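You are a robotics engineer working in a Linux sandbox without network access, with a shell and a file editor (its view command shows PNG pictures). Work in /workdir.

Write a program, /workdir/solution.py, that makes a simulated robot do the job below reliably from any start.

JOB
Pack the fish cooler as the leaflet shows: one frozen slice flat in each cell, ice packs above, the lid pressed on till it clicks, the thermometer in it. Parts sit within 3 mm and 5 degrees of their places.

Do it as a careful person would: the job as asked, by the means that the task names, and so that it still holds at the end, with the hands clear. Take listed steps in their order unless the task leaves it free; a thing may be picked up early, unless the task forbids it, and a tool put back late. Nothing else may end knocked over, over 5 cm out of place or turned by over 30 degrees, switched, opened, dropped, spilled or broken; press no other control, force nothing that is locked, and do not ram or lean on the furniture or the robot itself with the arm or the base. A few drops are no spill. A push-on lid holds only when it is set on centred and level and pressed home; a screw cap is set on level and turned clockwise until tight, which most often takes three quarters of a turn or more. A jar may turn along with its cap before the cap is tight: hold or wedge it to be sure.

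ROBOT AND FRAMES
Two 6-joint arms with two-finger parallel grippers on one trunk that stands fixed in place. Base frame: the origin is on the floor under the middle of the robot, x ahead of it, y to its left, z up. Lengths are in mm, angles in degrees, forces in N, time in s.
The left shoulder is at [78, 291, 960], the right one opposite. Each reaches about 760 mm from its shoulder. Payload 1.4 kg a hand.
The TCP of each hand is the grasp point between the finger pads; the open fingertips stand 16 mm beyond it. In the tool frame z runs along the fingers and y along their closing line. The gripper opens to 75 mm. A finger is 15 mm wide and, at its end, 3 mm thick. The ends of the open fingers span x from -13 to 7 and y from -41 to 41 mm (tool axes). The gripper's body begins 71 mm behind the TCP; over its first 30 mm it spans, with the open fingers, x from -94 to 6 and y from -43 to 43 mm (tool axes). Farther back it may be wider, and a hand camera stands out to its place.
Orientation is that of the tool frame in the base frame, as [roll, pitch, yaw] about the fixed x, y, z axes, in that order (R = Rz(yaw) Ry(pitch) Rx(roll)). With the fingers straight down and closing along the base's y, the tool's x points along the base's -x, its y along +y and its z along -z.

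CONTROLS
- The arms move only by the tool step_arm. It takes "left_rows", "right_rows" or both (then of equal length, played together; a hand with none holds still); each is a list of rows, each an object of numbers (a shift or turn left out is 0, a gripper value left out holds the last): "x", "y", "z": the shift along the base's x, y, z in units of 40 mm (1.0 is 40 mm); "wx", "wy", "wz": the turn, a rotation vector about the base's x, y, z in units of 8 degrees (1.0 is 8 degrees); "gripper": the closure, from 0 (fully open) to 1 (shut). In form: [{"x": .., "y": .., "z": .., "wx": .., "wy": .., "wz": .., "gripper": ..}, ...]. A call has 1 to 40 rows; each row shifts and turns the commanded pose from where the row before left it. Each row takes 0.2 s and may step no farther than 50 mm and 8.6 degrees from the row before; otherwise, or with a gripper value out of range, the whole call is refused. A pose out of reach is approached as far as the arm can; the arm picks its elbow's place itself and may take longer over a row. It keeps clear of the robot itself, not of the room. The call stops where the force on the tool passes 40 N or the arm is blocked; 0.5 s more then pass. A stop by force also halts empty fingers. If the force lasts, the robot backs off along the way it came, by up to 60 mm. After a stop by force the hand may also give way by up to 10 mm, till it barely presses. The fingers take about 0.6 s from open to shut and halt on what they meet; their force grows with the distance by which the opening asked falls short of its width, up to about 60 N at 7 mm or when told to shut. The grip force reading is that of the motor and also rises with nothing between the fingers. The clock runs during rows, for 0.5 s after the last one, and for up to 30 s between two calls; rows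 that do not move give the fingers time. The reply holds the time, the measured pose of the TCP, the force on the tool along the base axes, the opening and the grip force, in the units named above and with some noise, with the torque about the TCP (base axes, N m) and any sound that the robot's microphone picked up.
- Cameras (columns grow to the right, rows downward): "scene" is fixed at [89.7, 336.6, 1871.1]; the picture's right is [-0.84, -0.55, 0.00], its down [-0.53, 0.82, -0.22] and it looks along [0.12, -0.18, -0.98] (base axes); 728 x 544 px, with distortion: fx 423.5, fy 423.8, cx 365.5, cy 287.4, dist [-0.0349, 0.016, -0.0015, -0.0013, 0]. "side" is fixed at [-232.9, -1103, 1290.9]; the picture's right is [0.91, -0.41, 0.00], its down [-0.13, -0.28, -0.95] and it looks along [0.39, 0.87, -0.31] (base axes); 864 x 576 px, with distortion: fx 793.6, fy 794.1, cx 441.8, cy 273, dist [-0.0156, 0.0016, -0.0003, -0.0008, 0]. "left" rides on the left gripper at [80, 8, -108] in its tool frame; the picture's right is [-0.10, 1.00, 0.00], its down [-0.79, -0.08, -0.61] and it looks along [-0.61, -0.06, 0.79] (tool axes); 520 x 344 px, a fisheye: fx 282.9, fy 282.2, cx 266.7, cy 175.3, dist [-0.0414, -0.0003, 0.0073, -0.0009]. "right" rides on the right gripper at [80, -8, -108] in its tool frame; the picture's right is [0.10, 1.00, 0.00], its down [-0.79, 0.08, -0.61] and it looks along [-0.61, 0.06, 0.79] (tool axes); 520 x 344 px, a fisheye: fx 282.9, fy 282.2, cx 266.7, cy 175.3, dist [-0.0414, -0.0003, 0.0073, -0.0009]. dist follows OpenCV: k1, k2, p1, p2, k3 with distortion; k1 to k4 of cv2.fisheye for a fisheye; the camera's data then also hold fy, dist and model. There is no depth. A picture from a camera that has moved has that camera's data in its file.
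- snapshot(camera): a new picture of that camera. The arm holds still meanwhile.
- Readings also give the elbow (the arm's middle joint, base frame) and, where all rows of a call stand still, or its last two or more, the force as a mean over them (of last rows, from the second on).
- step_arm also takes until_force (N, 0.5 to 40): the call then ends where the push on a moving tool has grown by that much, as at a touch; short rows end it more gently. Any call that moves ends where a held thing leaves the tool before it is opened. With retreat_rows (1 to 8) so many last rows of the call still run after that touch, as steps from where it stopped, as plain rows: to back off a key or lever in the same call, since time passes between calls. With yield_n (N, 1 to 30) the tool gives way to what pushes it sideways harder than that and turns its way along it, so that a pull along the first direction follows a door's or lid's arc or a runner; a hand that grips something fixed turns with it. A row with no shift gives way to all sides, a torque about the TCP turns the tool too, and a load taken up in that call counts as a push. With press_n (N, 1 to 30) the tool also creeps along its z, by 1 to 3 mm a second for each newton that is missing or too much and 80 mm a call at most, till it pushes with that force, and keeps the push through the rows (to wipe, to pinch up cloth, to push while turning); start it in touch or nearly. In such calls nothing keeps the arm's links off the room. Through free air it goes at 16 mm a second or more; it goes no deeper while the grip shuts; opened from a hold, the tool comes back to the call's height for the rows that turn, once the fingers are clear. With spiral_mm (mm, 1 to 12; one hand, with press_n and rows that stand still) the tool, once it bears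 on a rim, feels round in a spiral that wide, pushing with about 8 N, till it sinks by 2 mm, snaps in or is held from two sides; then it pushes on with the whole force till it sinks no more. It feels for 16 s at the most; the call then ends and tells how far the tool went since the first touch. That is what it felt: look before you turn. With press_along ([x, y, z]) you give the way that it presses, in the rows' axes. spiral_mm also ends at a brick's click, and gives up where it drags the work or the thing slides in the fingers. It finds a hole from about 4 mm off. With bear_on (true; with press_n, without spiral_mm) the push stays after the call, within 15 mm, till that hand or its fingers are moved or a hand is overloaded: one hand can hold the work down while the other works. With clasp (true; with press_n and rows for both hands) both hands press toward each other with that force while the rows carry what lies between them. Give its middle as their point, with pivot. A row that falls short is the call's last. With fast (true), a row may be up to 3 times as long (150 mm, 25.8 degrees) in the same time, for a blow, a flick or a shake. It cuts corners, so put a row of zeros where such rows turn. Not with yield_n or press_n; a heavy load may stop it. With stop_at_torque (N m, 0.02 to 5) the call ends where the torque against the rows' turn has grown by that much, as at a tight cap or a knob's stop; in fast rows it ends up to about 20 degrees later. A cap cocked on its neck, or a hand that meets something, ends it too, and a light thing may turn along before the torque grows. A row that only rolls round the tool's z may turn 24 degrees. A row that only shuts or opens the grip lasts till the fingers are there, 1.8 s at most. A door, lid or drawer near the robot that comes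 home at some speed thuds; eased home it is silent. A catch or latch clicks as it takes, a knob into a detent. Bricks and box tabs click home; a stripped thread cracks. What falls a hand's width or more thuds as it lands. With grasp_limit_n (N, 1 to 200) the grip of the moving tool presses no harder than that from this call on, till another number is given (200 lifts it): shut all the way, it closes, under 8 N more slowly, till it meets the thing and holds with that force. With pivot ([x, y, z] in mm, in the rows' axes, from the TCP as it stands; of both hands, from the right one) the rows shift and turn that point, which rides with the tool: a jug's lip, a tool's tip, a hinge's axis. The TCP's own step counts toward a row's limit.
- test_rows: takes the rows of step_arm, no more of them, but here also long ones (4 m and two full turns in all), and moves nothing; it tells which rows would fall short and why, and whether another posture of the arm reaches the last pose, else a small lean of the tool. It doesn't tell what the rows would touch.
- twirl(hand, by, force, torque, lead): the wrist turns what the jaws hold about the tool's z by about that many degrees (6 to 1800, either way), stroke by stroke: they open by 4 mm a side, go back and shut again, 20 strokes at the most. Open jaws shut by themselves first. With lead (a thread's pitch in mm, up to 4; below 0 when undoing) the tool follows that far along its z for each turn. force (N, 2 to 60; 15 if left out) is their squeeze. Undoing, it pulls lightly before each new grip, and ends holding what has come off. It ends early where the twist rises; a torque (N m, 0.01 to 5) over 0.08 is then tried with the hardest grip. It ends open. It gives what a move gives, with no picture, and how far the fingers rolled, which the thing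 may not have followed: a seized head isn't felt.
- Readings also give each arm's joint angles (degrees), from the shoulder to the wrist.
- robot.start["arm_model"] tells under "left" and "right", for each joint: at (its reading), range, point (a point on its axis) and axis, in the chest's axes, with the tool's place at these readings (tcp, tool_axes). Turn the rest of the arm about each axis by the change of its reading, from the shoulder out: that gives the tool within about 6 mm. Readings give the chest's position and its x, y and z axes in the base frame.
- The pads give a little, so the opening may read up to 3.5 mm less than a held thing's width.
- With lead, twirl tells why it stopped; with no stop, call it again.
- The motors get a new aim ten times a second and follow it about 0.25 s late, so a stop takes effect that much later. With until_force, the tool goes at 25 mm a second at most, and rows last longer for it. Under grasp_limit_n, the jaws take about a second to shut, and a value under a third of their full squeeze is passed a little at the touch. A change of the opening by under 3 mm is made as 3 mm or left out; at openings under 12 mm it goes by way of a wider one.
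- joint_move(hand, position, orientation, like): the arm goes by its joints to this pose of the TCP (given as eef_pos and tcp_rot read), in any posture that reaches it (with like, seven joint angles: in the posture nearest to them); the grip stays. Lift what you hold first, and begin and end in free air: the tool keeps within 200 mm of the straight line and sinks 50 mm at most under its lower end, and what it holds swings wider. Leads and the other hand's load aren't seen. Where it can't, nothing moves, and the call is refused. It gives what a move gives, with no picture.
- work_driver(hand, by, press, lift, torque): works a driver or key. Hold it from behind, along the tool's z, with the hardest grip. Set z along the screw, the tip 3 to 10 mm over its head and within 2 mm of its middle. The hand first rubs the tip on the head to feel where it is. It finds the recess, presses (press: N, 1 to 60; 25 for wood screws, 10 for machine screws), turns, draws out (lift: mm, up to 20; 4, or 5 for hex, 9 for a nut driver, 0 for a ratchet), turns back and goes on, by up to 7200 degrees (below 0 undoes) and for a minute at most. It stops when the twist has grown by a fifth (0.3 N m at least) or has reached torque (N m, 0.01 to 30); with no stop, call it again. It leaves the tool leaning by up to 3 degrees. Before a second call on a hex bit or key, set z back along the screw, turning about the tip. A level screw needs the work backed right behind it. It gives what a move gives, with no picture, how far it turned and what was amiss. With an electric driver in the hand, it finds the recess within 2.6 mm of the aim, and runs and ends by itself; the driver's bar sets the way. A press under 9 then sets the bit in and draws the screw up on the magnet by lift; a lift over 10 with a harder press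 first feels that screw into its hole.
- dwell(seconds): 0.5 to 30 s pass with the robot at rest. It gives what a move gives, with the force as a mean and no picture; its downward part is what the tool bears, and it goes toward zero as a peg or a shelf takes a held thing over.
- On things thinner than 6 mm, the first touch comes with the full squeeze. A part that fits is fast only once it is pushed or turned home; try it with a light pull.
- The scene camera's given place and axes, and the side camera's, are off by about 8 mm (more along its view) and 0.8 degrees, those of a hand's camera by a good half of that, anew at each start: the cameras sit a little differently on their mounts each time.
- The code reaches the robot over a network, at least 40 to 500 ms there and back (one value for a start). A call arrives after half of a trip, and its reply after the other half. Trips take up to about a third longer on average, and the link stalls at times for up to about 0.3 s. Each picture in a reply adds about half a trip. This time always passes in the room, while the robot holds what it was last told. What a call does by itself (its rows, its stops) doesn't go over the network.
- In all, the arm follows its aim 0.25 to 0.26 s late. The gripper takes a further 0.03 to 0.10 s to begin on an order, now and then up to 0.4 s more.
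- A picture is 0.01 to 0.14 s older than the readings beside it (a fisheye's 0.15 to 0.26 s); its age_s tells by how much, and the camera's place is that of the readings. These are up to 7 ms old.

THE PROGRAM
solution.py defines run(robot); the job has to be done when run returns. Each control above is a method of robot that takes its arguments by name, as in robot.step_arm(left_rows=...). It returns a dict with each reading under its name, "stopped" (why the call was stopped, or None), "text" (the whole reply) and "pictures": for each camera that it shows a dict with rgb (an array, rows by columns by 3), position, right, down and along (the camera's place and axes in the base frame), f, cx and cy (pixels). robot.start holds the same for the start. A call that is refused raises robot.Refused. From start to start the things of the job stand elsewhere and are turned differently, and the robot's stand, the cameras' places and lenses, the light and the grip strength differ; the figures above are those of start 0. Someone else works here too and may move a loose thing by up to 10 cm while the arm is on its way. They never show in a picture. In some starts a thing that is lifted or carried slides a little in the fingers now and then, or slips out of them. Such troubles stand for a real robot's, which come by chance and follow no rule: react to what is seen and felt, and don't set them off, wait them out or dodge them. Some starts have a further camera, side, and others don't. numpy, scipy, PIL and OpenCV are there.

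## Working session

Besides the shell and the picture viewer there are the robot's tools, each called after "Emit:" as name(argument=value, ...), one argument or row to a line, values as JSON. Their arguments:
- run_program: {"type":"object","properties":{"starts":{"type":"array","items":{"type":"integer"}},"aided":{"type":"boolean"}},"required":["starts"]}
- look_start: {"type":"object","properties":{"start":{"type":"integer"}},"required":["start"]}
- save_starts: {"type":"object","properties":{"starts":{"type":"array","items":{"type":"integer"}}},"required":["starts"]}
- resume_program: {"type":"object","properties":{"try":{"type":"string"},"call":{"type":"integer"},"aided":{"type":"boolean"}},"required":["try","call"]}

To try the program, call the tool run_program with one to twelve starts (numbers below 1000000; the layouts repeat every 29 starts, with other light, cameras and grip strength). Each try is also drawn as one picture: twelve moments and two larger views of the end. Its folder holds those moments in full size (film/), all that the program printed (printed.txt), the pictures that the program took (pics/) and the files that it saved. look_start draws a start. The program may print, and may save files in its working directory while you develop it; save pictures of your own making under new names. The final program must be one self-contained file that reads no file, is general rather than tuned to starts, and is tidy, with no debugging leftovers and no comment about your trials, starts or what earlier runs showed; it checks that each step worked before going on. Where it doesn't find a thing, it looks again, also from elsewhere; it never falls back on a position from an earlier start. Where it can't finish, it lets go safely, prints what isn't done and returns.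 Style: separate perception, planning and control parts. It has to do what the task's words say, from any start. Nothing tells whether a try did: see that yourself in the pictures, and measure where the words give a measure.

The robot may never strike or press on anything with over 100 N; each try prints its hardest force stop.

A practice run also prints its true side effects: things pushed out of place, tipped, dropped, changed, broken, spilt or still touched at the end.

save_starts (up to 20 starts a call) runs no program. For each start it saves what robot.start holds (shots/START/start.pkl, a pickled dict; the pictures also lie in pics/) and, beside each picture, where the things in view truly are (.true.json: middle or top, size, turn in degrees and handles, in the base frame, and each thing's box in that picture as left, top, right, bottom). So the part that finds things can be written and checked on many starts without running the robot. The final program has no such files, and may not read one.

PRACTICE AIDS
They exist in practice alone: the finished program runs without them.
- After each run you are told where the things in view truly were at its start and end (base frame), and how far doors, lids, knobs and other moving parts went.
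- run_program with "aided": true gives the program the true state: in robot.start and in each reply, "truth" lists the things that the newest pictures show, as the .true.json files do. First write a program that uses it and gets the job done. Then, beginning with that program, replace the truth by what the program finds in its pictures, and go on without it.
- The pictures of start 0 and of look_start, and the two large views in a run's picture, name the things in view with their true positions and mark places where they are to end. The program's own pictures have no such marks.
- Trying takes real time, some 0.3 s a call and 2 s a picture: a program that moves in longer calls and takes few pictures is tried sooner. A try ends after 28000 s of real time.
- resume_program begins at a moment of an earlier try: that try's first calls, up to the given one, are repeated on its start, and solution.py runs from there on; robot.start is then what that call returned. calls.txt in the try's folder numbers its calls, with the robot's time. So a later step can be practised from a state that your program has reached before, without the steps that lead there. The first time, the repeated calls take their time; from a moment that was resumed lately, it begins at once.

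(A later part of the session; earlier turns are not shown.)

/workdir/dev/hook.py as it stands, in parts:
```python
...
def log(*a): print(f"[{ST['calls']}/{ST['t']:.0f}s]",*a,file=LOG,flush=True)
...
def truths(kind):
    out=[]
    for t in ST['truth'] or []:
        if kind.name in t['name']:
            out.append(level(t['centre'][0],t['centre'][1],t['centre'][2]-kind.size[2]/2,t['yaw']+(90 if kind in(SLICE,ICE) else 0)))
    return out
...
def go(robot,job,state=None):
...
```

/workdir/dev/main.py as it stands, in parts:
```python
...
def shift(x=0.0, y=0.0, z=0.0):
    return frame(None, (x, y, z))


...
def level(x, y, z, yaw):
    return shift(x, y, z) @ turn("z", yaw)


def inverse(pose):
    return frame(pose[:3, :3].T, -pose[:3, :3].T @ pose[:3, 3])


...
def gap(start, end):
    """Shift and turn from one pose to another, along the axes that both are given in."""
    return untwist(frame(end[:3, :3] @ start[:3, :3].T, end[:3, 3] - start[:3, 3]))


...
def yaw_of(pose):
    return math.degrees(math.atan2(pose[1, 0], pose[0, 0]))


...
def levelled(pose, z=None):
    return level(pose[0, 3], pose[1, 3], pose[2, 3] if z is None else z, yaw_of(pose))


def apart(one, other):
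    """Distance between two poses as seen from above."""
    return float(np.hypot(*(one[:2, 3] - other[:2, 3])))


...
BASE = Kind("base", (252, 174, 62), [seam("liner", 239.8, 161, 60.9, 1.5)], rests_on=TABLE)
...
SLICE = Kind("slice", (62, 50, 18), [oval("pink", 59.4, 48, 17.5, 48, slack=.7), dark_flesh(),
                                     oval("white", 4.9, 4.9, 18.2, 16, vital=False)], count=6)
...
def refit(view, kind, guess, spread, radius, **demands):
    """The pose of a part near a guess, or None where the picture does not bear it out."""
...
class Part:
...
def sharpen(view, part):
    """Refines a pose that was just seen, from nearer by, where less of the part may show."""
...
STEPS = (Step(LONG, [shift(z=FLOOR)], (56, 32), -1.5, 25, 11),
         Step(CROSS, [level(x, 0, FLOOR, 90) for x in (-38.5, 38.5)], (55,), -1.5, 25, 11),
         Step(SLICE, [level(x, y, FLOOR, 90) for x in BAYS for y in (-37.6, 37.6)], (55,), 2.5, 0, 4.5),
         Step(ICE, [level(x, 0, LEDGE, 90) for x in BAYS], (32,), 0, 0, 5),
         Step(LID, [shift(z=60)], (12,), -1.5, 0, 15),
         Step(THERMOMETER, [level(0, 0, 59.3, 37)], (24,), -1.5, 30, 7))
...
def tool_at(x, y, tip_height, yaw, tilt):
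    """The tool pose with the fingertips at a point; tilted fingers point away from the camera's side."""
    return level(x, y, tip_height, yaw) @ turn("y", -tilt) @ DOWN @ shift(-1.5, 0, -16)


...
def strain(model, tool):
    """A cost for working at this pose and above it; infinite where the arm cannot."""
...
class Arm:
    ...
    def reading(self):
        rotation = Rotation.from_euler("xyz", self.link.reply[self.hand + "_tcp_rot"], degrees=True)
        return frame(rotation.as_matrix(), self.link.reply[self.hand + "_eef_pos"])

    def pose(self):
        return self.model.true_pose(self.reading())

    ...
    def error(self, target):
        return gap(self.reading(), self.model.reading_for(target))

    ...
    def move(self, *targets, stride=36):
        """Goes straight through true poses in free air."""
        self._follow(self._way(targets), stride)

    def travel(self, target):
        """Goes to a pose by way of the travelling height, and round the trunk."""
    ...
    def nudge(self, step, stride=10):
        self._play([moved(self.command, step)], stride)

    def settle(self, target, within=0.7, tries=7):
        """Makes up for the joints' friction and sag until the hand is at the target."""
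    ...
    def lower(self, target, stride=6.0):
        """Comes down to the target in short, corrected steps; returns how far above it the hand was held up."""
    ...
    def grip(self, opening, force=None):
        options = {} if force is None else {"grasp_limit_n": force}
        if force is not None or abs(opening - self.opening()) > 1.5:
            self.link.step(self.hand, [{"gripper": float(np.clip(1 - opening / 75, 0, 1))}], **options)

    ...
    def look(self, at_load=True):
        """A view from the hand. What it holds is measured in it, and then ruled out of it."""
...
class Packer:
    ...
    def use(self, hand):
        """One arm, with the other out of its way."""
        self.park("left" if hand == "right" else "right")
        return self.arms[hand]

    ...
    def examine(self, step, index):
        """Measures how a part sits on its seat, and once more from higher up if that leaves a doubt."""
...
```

View /workdir/v/a.png

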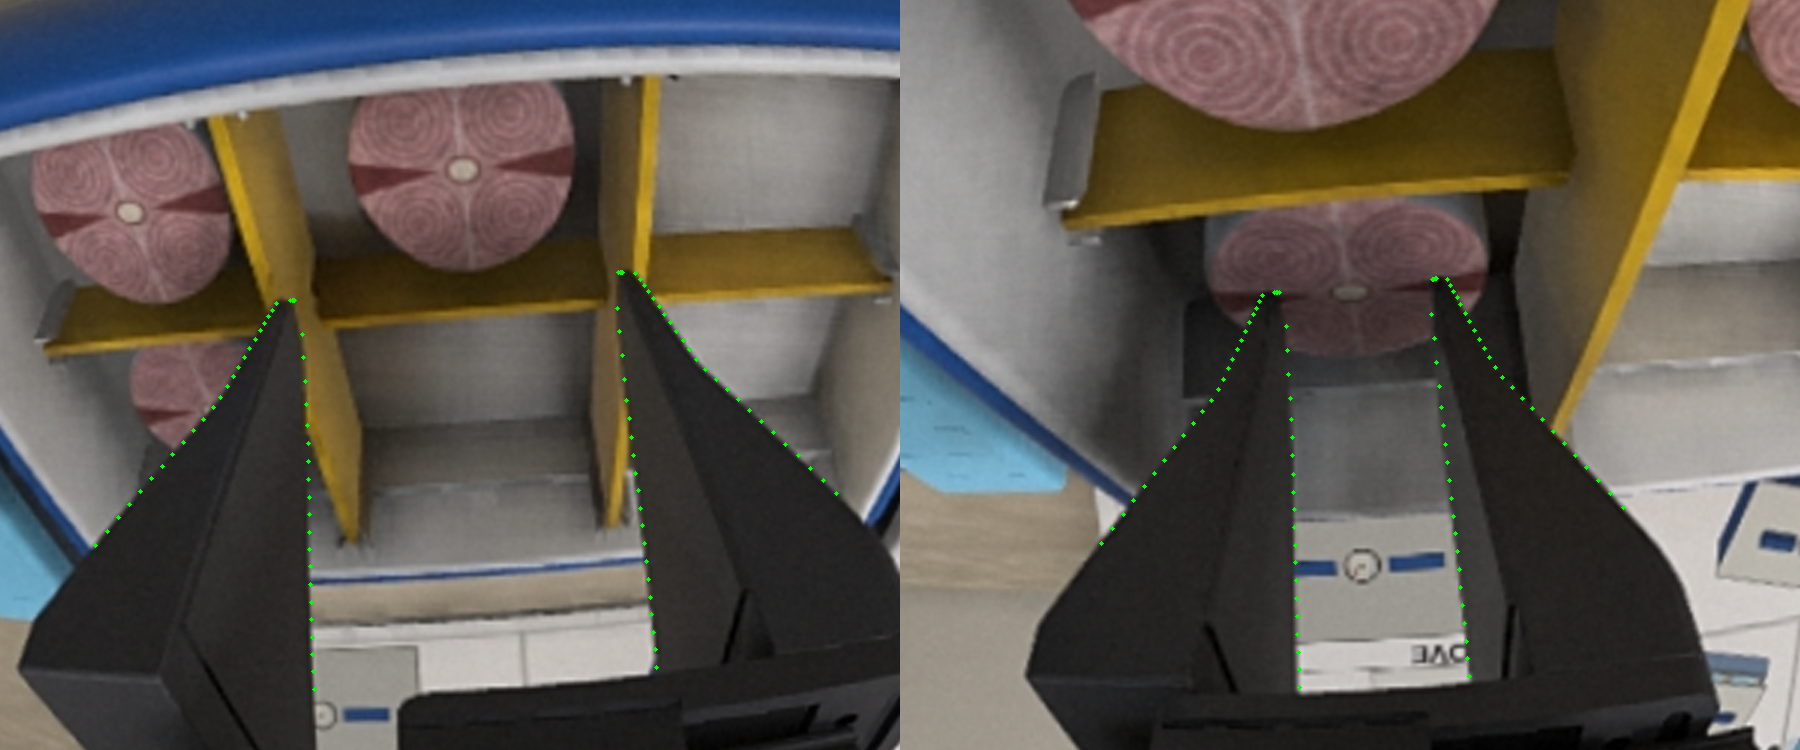

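```bash
cat > /workdir/solution.py <<'EOF'
import sys; sys.path.insert(0,'/workdir/dev')
import hook
from main import *
def job(self):
    step=STEPS[2]; rng=np.random.default_rng(1); sit=self.sitting['slice']
    for rep in range(2):
      for tip,opening,drop in ((12,56,2),):
        for index in (3,1):
            arm, sitter = self.use("left"), sit[index]; sitter.hand='left'
            seat=step.seats[index]
            def meas(tag):
                v=arm.look(); tb=hook.truths(BASE); tp=hook.truths(SLICE); S=self.base.pose@seat
                b=Part(BASE,self.base.pose.copy()); ok=sharpen(v,b)
                t=min(tp,key=lambda t:apart(t,S)) if tp else None
                p=refit(v,SLICE,S@sitter.offset,(2.5,2.5,1,.3,.3,4),9,least_seen=.2)
                hook.log('EXP',tag,'hand',arm.pose()[:3,3],'lead',gap(arm.reading(),arm.command)[:3],'base',ok,b.pose[:3,3],'slice',None if p is None else p[:3,3],'truth',tb and tb[0][:2,3],None if t is None else t[:3,3],arm.opening())
            goal = self.base.pose @ seat
            touches = [tool_at(0, 0, tip, yaw, tilt) for yaw in (0, 180) for tilt in (0, 10, 15, 20, 24, 28)]
            touches = [t for t in touches if -t[2,2]<.99 or (seat@t)[1,0]*seat[1,3]>0]
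            touch = min(touches, key=lambda touch: strain(arm.model, goal @ touch) + 8 * touch[2, 2])
            sitter.tool=seat@touch
            if not sitter.checked or rep==0 and drop==2: self.examine(step,index)
            o0=sitter.offset.copy()
            w=np.zeros(2)
            arm.grip(opening)
            arm.travel(shift(z=45) @ goal @ sitter.offset @ touch)
            sharpen(arm.look(), self.base)
            goal = self.base.pose @ seat
            hook.log('EXP goal',index,goal[:3,3],'tool',(goal@touch)[:3,3])
            start = goal @ level(o0[0,3],np.clip(o0[1,3],-1.5,1.5),0,0)
            arm.settle(shift(z=40) @ start @ touch, 1.5); meas('40')
            arm.lower(shift(z=9) @ start @ touch, 8)
            arm.settle(shift(z=8) @ start @ touch, 1,3); meas('8')
            up=arm.lower(start @ touch, 4); meas('down')
            arm.grip(0,10); wd=arm.opening(); meas('shut')
            held=inverse(arm.pose())@goal@levelled(o0,0); 
            mid=inverse(held); mid[1,3]=0; held=inverse(mid)
            target=goal@shift(w[0],w[1],drop)@inverse(held)
            arm.nudge(np.r_[0,0,5,0,0,0])
            arm.settle(target,.6); e=arm.error(target); meas('there')
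            arm.grip(wd+4.5); arm.link.step('left',[{'x':0.}]); meas('open')
            for i in range(4): arm.nudge(np.r_[0,0,4,0,0,0]); meas('up')
            arm.move(shift(z=12) @ arm.pose(), shift(z=40) @ arm.pose(), stride=12); meas('high')
            self.examine(step,index); o1=sit[index].offset; sg=np.sign(touch[0,0])
            hook.log('EXP',opening,index,'%.0f'%np.degrees(np.arccos(-touch[2,2])),'up %.1f'%up,wd,'from',o0[:2,3],'to',w,'err',(o1[:2,3]-w)*(sg,1),'yaw %.1f %.1f'%(yaw_of(o0),yaw_of(o1)),e[:3])
def run(robot): hook.go(robot,job,'/workdir/runs/019_start26/state_420.pkl')
EOF
```

```text
(no output)
```

Emit:
resume_program(
  try="019_start26",
  call=420,
  aided=true,
)

```text
start 26: the program ran to its end; ended at 955 s after 177 calls; force stops 0; side effects: none; picture: runs/023_start26/film.png
truly, at the start (base frame, mm): blue cooler base middle [576.0, 71.0, 771.0], turned -88.0 degrees; long divider middle [471.0, 376.0, 756.0], turned -86.0 degrees; cross divider middle [428.0, 418.0, 765.0], turned -86.0 degrees; cross divider middle [388.0, 416.0, 765.0], turned -86.0 degrees; frozen fish slice middle [406.0, -130.0, 753.0], turned -84.0 degrees; frozen fish slice middle [403.0, -222.0, 753.0], turned -98.0 degrees; frozen fish slice middle [400.0, -314.0, 753.0], turned -89.0 degrees; frozen fish slice middle [489.0, -133.0, 753.0], turned -101.0 degrees; frozen fish slice middle [486.0, -225.0, 753.0], turned -87.0 degrees; frozen fish slice middle [483.0, -316.0, 753.0], turned 84.0 degrees; ice pack middle [619.0, -137.0, 754.0], turned -92.0 degrees; ice pack middle [616.0, -229.0, 754.0], turned -92.0 degrees; ice pack middle [613.0, -321.0, 754.0], turned -92.0 degrees; round thermometer middle [417.0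, 282.0, 761.0], turned -86.0 degrees; white cooler lid middle [599.0, 384.0, 762.0], turned -86.0 degrees; left fish tray middle [531.0, 380.0, 752.0], turned -86.0 degrees
truly, at the end (base frame, mm): blue cooler base middle [496.0, 75.0, 771.0], turned -89.0 degrees; long divider middle [497.0, 75.0, 764.0], turned -89.0 degrees; cross divider middle [496.0, 113.0, 773.0], turned -179.0 degrees; cross divider middle [498.0, 36.0, 773.0], turned -179.0 degrees; frozen fish slice middle [537.0, 1.0, 761.0], turned -88.0 degrees; frozen fish slice middle [403.0, -222.0, 753.0], turned -98.0 degrees; frozen fish slice middle [464.0, -2.0, 761.0], turned -88.0 degrees; frozen fish slice middle [489.0, -133.0, 753.0], turned -101.0 degrees; frozen fish slice middle [460.0, 75.0, 761.0], turned -87.0 degrees; frozen fish slice middle [483.0, -316.0, 753.0], turned 84.0 degrees; ice pack middle [619.0, -137.0, 754.0], turned -92.0 degrees; ice pack middle [616.0, -229.0, 754.0], turned -92.0 degrees; ice pack middle [613.0, -321.0, 754.0], turned -92.0 degrees; round thermometer middle [417.0, 282.0, 761.0], turned -86.0 degrees; white cooler lid middle [599.0, 384.0, 762.0], turned -86.0 degrees; right fish tray middle [529.0, -226.0, 745.0], turned -92.0 degrees
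```

```bash
cd /workdir/dev && grep EXP ../runs/023_start26/log.txt | cut -d' ' -f3- | sed 's/  */ /g'; grep SETBACK ../runs/023_start26/log.txt | head; tail -1 ../runs/023_start26/log.txt
```

```text
goal 3 [454. 79.6 752.2] tool [452.8 79.6 780.2]
40 hand [452.4 79.3 820.9] lead [-3.1 6.7 -8.7] base True [491.7 80.7 740.1] slice [454.8 79.3 752.3] truth [499. 73.] [462. 72. 752.] 55.8
8 hand [453.4 80.3 786.9] lead [-2.9 6.1 -8.1] base True [491.8 79.8 740.6] slice None truth [499. 73.] [462. 72. 752.] 55.8
down hand [455. 80.2 779.3] lead [ -5.2 6.3 -10. ] base True [491.4 80.1 740.2] slice None truth [499. 73.] [462. 72. 752.] 55.6
shut hand [454. 79.8 778.3] lead [-4.1 6.7 -9. ] base True [491.8 80. 740.6] slice None truth [499. 73.] [462. 74. 752.] 49.2
there hand [453. 79.4 780.1] lead [-1. 4.1 -1.7] base True [491.5 79.3 740.9] slice None truth [499. 73.] [461. 74. 754.] 49.2
open hand [453.1 79.4 780.2] lead [-1.1 4.1 -1.8] base True [491.5 79.5 740.9] slice None truth [499. 73.] [461. 74. 752.] 54.0
up hand [452.9 80. 782.2] lead [-1. 3.5 0.2] base True [491.5 79.2 741. ] slice None truth [499. 73.] [461. 74. 752.] 54.0
up hand [453. 79.7 786.9] lead [-1.2 3.9 -0.5] base True [491.7 79.1 741.1] slice None truth [499. 73.] [461. 74. 752.] 54.0
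up hand [453.7 79.2 790.8] lead [-2. 4.4 -0.4] base True [491.5 79.2 740.8] slice [454.4 79.7 752.3] truth [499. 73.] [461. 74. 752.] 54.0
up hand [453.5 79.4 795.1] lead [-1.9 4.3 -0.7] base True [491.6 79.1 740.8] slice [454.5 79.7 752.3] truth [499. 73.] [461. 74. 752.] 54.0
high hand [451.4 80.8 829.4] lead [-0.8 4.3 -0.2] base True [491. 79.8 740.4] slice [453.7 80.4 752.1] truth [499. 73.] [461. 74. 752.] 54.0
56 3 10 up -0.9 49.2 from [-1. -0.2] to [0. 0.] err [-0.2 -2. ] yaw 0.3 -0.0 [0.1 0.3 0.2]
goal 1 [455.7 0.7 753. ] tool [453.1 0.8 780.9]
40 hand [454.1 1.8 820.3] lead [-2.1 5.1 -6.9] base True [490. 78.5 740.1] slice [456. 1. 753.] truth [499. 73.] [465. -4. 752.] 57.0
8 hand [453.5 1.4 789.6] lead [-2.6 4.7 -8.1] base True [490.7 79. 740.5] slice None truth [499. 73.] [465. -4. 752.] 57.0
down hand [454.2 1.3 782.8] lead [ -3.8 3.6 -26.1] base True [489.4 78.2 740.2] slice None truth [499. 73.] [465. -4. 752.] 56.4
shut hand [454.7 1. 775.6] lead [ -4.1 3.8 -18.9] base True [489.5 78. 740.2] slice None truth [499. 73.] [465. -3. 752.] 49.2
there hand [453.3 0.6 776.4] lead [-5.4 4.5 -9.8] base True [489.9 77.7 740.5] slice None truth [499. 73.] [464. -4. 752.] 49.2
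open hand [453.3 0.9 776.5] lead [-5.4 4.2 -9.9] base True [489.9 77.2 740.6] slice None truth [499. 72.] [464. -4. 752.] 50.8
up hand [453.3 0.8 776.7] lead [-5.4 4.3 -6.1] base True [490. 76.9 740.7] slice None truth [499. 72.] [464. -4. 752.] 50.8
up hand [453.3 1. 777.2] lead [-5.4 4.1 -2.6] base True [490.1 76.9 740.7] slice None truth [499. 72.] [464. -4. 752.] 50.8
up hand [452.8 1.2 777.4] lead [-4.9 3.9 1.2] base True [489.9 77.1 740.6] slice None truth [498. 73.] [463. -3. 752.] 51.0
up hand [451.1 2.2 778.4] lead [-3.2 2.9 4.3] base True [489.2 77.6 740.2] slice None truth [497. 74.] [461. -2. 752.] 51.2
high hand [450.6 3.2 813.7] lead [-1. 4.4 0.1] base True [488.5 79.3 740.4] slice [453.7 3.2 752.8] truth [497. 74.] [461. -2. 752.] 54.2
56 1 15 up 1.9 49.2 from [-1. -0.4] to [0. 0.] err [-0.1 -1.9] yaw -0.1 0.4 [0.4 0.2 1.2]
goal 3 [451.6 78.6 752.3] tool [450.4 78.7 780.3]
40 hand [450.8 80.1 820. ] lead [-1.1 5.6 -8. ] base True [489.1 79.8 740.1] slice [451.6 80.9 752.3] truth [497. 73.] [459. 74. 752.] 57.0
8 hand [449.8 80.7 787.6] lead [-1.7 5.6 -8.5] base True [489.6 79.9 740.4] slice None truth [497. 73.] [459. 74. 752.] 57.0
down hand [452.1 78.2 780.2] lead [ -6.4 9.5 -12.9] base True [489.4 79.7 740.4] slice None truth [497. 73.] [459. 74. 752.] 56.8
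shut hand [449.9 80.7 776.7] lead [-4.1 6.9 -9.3] base True [489.4 79.6 740.8] slice None truth [497. 73.] [459. 74. 752.] 49.2
there hand [449.6 79.1 778.6] lead [-2.7 4.5 -6.6] base True [488.6 77.8 740.9] slice None truth [497. 73.] [460. 75. 754.] 49.2
open hand [449.7 78.7 779.1] lead [-2.9 5. -7.1] base True [488.5 79.9 740.5] slice None truth [496. 75.] [460. 75. 752.] 54.0
up hand [448.2 79.1 779.7] lead [-1.3 4.5 -3.7] base True [488.6 79.6 740.9] slice None truth [496. 75.] [460. 75. 752.] 54.0
up hand [447.4 80. 781.6] lead [-0.6 3.7 -1.6] base True [488.6 79.7 741.3] slice None truth [496. 75.] [460. 75. 752.] 54.0
up hand [447. 79.9 785.5] lead [-0.3 3.8 -1.5] base True [488.9 79.7 741.1] slice None truth [496. 75.] [460. 75. 752.] 54.0
up hand [446.8 79.5 789.8] lead [-0.1 4.3 -1.8] base True [488.7 79.5 741. ] slice [452.4 79.4 752.6] truth [496. 75.] [460. 75. 752.] 54.0
high hand [446.4 80.6 827.6] lead [-1.2 4. -1.3] base True [488.4 80.3 740.4] slice [451.7 80.3 752.4] truth [496. 75.] [460. 75. 752.] 54.0
56 3 10 up -0.1 49.2 from [-0.2 -2. ] to [0. 0.] err [-1. -1.] yaw -0.0 1.2 [ 0.2 -0.5 0.1]
goal 1 [452.3 2.7 752.6] tool [449.7 2.8 780.4]
40 hand [449. 3.5 818.1] lead [-2. 5.5 -7.5] base True [487.7 80.1 740.3] slice [452.3 5. 752.7] truth [496. 75.] [461. 0. 752.] 57.0
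8 hand [449. 4.4 786.1] lead [-3.1 6.4 -4.6] base True [488.3 80.7 740.7] slice None truth [496. 75.] [461. 0. 752.] 57.0
down hand [450.3 4.8 784.2] lead [ -2.1 6.4 -18.7] base True [488.5 81.6 740. ] slice None truth [496. 75.] [461. 0. 752.] 56.8
shut hand [451.7 5.2 778.8] lead [ -3.5 5.9 -13.3] base True [488.8 81.1 740.3] slice None truth [496. 75.] [462. -1. 752.] 49.2
there hand [452.1 3.2 781.4] lead [-2.4 4.4 -7.1] base True [488.1 80.2 740.3] slice None truth [496. 75.] [464. -2. 755.] 49.2
open hand [452.3 3.6 781.6] lead [-2.6 4. -7.3] base True [488.2 79.9 740.4] slice None truth [496. 75.] [464. -2. 752.] 53.2
up hand [451.3 4.2 781.9] lead [-1.6 3.4 -3.5] base True [488.2 79.9 740.4] slice None truth [496. 75.] [464. -2. 752.] 53.2
up hand [452.7 4.8 784.4] lead [-3.1 2.8 -2.1] base True [488. 79.6 740.6] slice None truth [496. 75.] [464. -2. 752.] 53.2
up hand [450.6 4.3 786.4] lead [-1. 3.4 0. ] base True [488.1 79.7 740.7] slice None truth [496. 75.] [464. -2. 752.] 53.2
up hand [450.1 4.5 791.8] lead [-0.6 3.2 -1.4] base True [488. 79.8 740.7] slice None truth [496. 75.] [464. -2. 752.] 53.2
high hand [449.4 6.7 826.5] lead [-0.5 2.7 0.6] base True [488.4 80.8 740.6] slice [456.2 4. 753.1] truth [496. 75.] [464. -2. 752.] 53.2
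56 1 15 up 3.8 49.2 from [-0.1 -1.9] to [0. 0.] err [-3. -0.8] yaw 0.4 0.4 [-0.4 -0.4 -0.6]
[597/954s] END cpu 6
```

```bash
cd /workdir/dev; wc -l src/*.py; cat src/e_ctrl.py | sed -n 1,330p
```

```text
  108 src/a_head.py
  565 src/b_perc.py
  202 src/c_kin.py
  207 src/d_plan.py
  685 src/e_ctrl.py
 1767 total
# ======================================================================================================
# Control
# ======================================================================================================

SNUG = 0.6      # the share of the allowed misfit beyond which a slice or an ice pack is corrected


class Setback(Exception):
    """A step went wrong in a way that another attempt may mend."""


class Link:
    """The robot, the newest readings that it gave, and the number of clicks that it has heard."""

    def __init__(self, robot):
        self.robot, self.reply, self.clicks = robot, robot.start, 0

    def step(self, hand, rows, **options):
        """Plays rows for one hand; returns why they were cut short, if they were."""
        self.reply = self.robot.step_arm(**{hand + "_rows": rows}, **options)
        self._listen(self.reply)
        return self.reply["stopped"] or ("out of reach" if "out of reach" in self.reply["text"] else None)

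    def snapshot(self, camera):
        reply = self.robot.snapshot(camera=camera)
        self._listen(reply)
        return reply["pictures"][camera]

    def _listen(self, reply):
        self.clicks += bool(re.search(r"heard:.*(click|snap)", reply.get("text", "")))


@dataclass
class Load:
    """A held part: its pose in the tool frame, how it was taken and where from."""
    kind: Kind
    pose: np.ndarray
    grasp: Grasp
    origin: np.ndarray


@dataclass
class Sitter:
    """A part on its seat: its pose in the seat's frame, the hand and grasp that set it there, and its checks."""
    offset: np.ndarray
    hand: str
    tool: np.ndarray
    checked: bool = False
    slides: int = 0


class Arm:
    """One arm, moved by where its hand truly is. Its soft joints are followed up by the readings."""

    def __init__(self, link, hand):
        self.link, self.hand = link, hand
        self.command = self.reading()
        self.bias = np.zeros(6)
        self.picture = link.reply["pictures"][hand]
        self.model = ArmModel(hand, inverse(self.command) @ stated_pose(self.picture))
        self.load, self.back = None, math.inf

    def reading(self):
        rotation = Rotation.from_euler("xyz", self.link.reply[self.hand + "_tcp_rot"], degrees=True)
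        return frame(rotation.as_matrix(), self.link.reply[self.hand + "_eef_pos"])

    def pose(self):
        return self.model.true_pose(self.reading())

    def opening(self):
        return self.link.reply[self.hand + "_grip_width"]

    def holds(self):
        return self.load is not None and self.opening() > .4 * self.load.grasp.width

    def lag(self):
        """How much higher the hand stays than it would in free air: a measure of what bears it up."""
        return self.reading()[2, 3] + self.bias[2] - self.command[2, 3]

    def error(self, target):
        return gap(self.reading(), self.model.reading_for(target))

    def aim(self, goal):
        """The tool pose that puts the held part at a goal."""
        return goal @ inverse(self.load.pose)

    # ---- Moving

    def _play(self, commands, stride):
        rows = []
        for command in commands:
            step = gap(self.command, command)
            count = max(1, math.ceil(norm(step[:3]) / stride), math.ceil(norm(step[3:]) / 8))
            row = step / count / (40, 40, 40, 8, 8, 8)
            rows += [dict(zip(("x", "y", "z", "wx", "wy", "wz"), map(float, row)))] * count
            self.command = command
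        rows.append({"x": 0.0})
        for first in range(0, len(rows), 40):
            reason = self.link.step(self.hand, rows[first:first + 40])
            if reason:
                self._halt(reason)
        self._check_load()

    def _halt(self, reason):
        self.command = self.reading() if "now the measured" in reason else moved(self.reading(), self.bias)
        if "left the tool" in reason:
            self.link.step(self.hand, [{"x": 0.0}] * 4)
        raise Setback(f"the {self.hand} hand was stopped ({reason})")

    def _check_load(self):
        if self.load is not None and not self.holds():
            raise Setback(f"the {self.load.kind.name} has slipped out of the fingers")

    def _way(self, targets):
        """Readings along straight lines through true poses, turning the way that suits the wrist."""
        readings, way = [self.reading()] + [self.model.reading_for(target) for target in targets], []
        for start, end in zip(readings, readings[1:]):
            first, last = joints_for(self.hand, start), joints_for(self.hand, end)
            line = end[:3, 3] - start[:3, 3]
            count = max(1, math.ceil(norm(line) / 34), math.ceil(abs(last - first)[[0, 4, 5]].max() / 7))
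            way += [frame(forward(self.hand, first + share * (last - first))[:3, :3], start[:3, 3] + share * line)
                    for share in np.arange(1, count) / count] + [end]
        return way

    def _follow(self, way, stride):
        self._play([moved(pose, self.bias) for pose in way], stride)
        behind = gap(self.reading(), self.command) - self.bias
        if norm(behind[:3]) > 30:
            self._halt("far off its course")
        self.bias += .25 * np.clip(behind, -8, 8)

    def move(self, *targets, stride=36):
        """Goes straight through true poses in free air."""
        self._follow(self._way(targets), stride)

    def travel(self, target):
        """Goes to a pose by way of the travelling height, and round the trunk."""
        here = self.pose()
        stops = [shift(z=max(0.0, TRAVEL_HEIGHT - pose[2, 3])) @ pose for pose in (here, target)]
        if apart(here, target) < 90 and norm(gap(here, target)[3:]) < 25 and here[2, 3] > TRAVEL_HEIGHT - 30:
            stops = []
        *way, end = self._way(stops + [target])
        self._follow([nearest_allowed(self.hand, shift(self._evasion(self.model.true_pose(pose))) @ pose)
                      for pose in way] + [end], 36)

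    def _evasion(self, pose):
        return 0.0 if self.load is None else evasion(self.load.kind, pose @ self.load.pose, self.back)

    def rise(self, height, stride=12):
        """Goes straight up from where the hand is, giving up any push."""
        self.move(shift(z=height) @ self.pose(), stride=stride)

    def nudge(self, step, stride=10):
        self._play([moved(self.command, step)], stride)

    def settle(self, target, within=0.7, tries=7):
        """Makes up for the joints' friction and sag until the hand is at the target."""
        for _ in range(tries):
            error = self.error(target)
            if norm(error[:2]) < within and abs(error[2]) < 2 * within and norm(error[3:]) < .6 * within:
                return
            self.nudge(.85 * error)
        if norm(self.error(target)[:3]) > 6:
            raise Setback(f"the {self.hand} hand does not get to its place")

    def lower(self, target, stride=6.0):
        """Comes down to the target in short, corrected steps; returns how far above it the hand was held up."""
        free, steer = None, np.zeros(2)
        for _ in range(30):
            error, height = self.error(target), self.reading()[2, 3]
            if error[2] > -.6:
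                break
            drop = min(stride, max(.3 - error[2], 1.5))
            aside = np.clip(steer + .7 * error[:2], -7, 7) - steer
            steer += aside
            self.nudge(np.r_[aside, -drop, .7 * error[3:]])
            free = self.lag() if free is None or height - self.reading()[2, 3] > .6 * drop else free
            if self.lag() > free + 9:
                break
        return -self.error(target)[2]

    def press(self, depth):
        """Presses down by sending the soft arm that far past what it rests on, or until a click."""
        clicks = self.link.clicks
        for _ in range(int(depth / 8) + 3):
            if self.lag() > depth or self.link.clicks > clicks:
                break
            self.nudge(np.r_[0, 0, -8, 0, 0, 0], 8)
        self.ease()

    def ease(self):
        """Gives up a downward push."""
        if self.lag() > 3:
            self.nudge(np.r_[0, 0, self.lag() - 1, 0, 0, 0], 15)

    def drag(self, change):
        """Sets the fingertips lightly on what lies just below them, moves it in its plane, and eases off."""
        slack = gap(self.reading(), self.command)
        for _ in range(10):
            if gap(self.reading(), self.command)[2] > slack[2] - 5:
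                self.nudge(np.r_[0, 0, -2, 0, 0, 0])
        target = change @ self.pose()
        for _ in range(24):
            error = self.error(target)
            there = norm(error[:2]) < .5
            if there and abs(error[5]) < .7:
                break
            self.nudge(np.r_[unit(error[:2]) * np.clip(norm(error[:2]), 0 if there else 1.2, 3), 0, 0, 0, .8 * error[5]])
        self._play([moved(self.reading(), slack)], 15)

    def grip(self, opening, force=None):
        options = {} if force is None else {"grasp_limit_n": force}
        if force is not None or abs(opening - self.opening()) > 1.5:
            self.link.step(self.hand, [{"gripper": float(np.clip(1 - opening / 75, 0, 1))}], **options)

    def let_go(self, spread):
        self.load = None
        self.ease()
        self.grip(self.opening() + spread)
        self.move(shift(z=12) @ self.pose(), shift(z=55) @ self.pose(), stride=12)

    # ---- Looking

    def _view(self, pose):
        view = View(self.picture, pose)
        view.cover_hand(self.model.mount(), self.opening())
        return view

    def look(self, at_load=True):
        """A view from the hand. What it holds is measured in it, and then ruled out of it."""
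        self.picture = self.link.snapshot(self.hand)
        tool = self.model.true_pose(stated_pose(self.picture) @ inverse(self.model.stated_mount))
        view = self._view(tool @ self.model.mount())
        if self.load is not None and at_load:
            pose = held_pose(view, self.load.kind, tool, tool @ self.load.pose)
            if pose is None:
                raise Setback(f"the {self.load.kind.name} is not seen in the fingers")
            self.load.pose = inverse(tool) @ pose
        self._cover_load(view)
        view.cover_trunk()
        return view

    def _cover_load(self, view):
        if self.load is not None:
            view.cover(apply(inverse(self.model.mount()) @ self.load.pose, self.load.kind.corners(1)))

    def _has_room(self, pose):
        leeway, clearance = self.model.room(pose)
        hangs_low = self.load is not None and apply(pose @ self.load.pose, self.load.kind.corners())[:, 2].min() < 830
        return leeway > 2 and clearance > 4 and not hangs_low and self._evasion(pose) == 0

    def viewpoint(self, tool, part, lowest, also=None):
        """A pose, turned like the tool, that shows as much of a part (and of another) as can be, and that share."""
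        view = self._view(np.eye(4))
        self._cover_load(view)
        points, more = part.marks(), (also or part).marks()
        best, best_merit = (None, 0.0), -math.inf
        for depth in range(70, 211, 20):
            for ahead in range(-60, 61, 20):
                for aside in range(-160, 161, 40):
                    pose = frame(tool[:3, :3], points.mean(0) - tool[:3, :3] @ (ahead, aside, depth))
                    view.pose = pose @ self.model.mount()
                    shown = view.share_shown(points)
                    merit = .7 * shown + .3 * view.share_shown(more) - norm(pose[:3, 3] - tool[:3, 3]) / 700
                    if merit > best_merit and pose[2, 3] >= lowest and self._has_room(pose):
                        best, best_merit = (pose, shown), merit
        return best

    def look_at(self, part, tool=None, lowest=TRAVEL_HEIGHT - 10, also=None):
        """Goes to where a part shows well, with the hand turned like the tool or as suits the arm, and looks."""
        x, y = part.pose[:2, 3]
        bearing = math.degrees(math.atan2(y - 300 * SIDES[self.hand], x - 60))
        tools = [tool_at(x, y, 860, bearing + roll, tilt) for roll in (0, -30, 30) for tilt in (10, 30, -10, 45)]
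        best, most = None, 0.0
        for turned in tools if tool is None else [tool] + tools:
            pose, shown = self.viewpoint(turned, part, lowest, also)
            best, most = (pose, shown) if shown > most + .1 else (best, most)
            if most > (.4 if self.load else .6):
                break
        if best is None:
            raise Setback(f"the {self.hand} hand finds no place to look at the {part.kind.name} from")
        self.travel(best)
        return self.look()


class Packer:
    """Takes the leaflet's steps one by one, and keeps track of where everything is."""
    PARKS = ((190, 500, 990), (210, 170, 990))

    def __init__(self, robot):
        self.link = Link(robot)
        self.arms = {hand: Arm(self.link, hand) for hand in SIDES}
        self.models = {hand: arm.model for hand, arm in self.arms.items()}
        self.base, self.parts, self.ground = None, [], None
        self.sitting = {step.kind.name: {} for step in STEPS}
        self.lost_at, self.clicks_before = None, 0

    # ---- Getting to know the table and the arms

    def park(self, hand, index=0):
        x, y, z = self.PARKS[index]
        target = level(x, y * SIDES[hand], z, 0) @ turn("y", -10) @ DOWN
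        if apart(self.arms[hand].pose(), target) > 30:
            self.arms[hand].travel(target)

    def use(self, hand):
        """One arm, with the other out of its way."""
        self.park("left" if hand == "right" else "right")
        return self.arms[hand]

    def overhead_views(self):
        views = []
        for index in (1, 0):
            for hand in SIDES:
                self.park(hand, index)
            views.append(View(self.link.snapshot("scene")))
        return views

    def find_parts(self):
        parts = survey([View(self.link.robot.start["pictures"]["scene"])] + self.overhead_views())
        self.base = next((part for part in parts if part.kind is BASE), None)
        self.parts = [part for part in parts if part is not self.base]
        corners = [apply(part.pose, part.kind.corners()[:4])[:, :2] for part in parts if part.kind in (SLICE, ICE)]
        if self.base is None or len(corners) < 4:
            raise Setback("the cooler and its contents are not seen")
        self.ground = cv2.convexHull(np.vstack(corners).astype(np.float32))[:, 0]
        for arm in self.arms.values():
            arm.back = self.base.pose[0, 3] + 125

    def calibrate(self, hand):
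```

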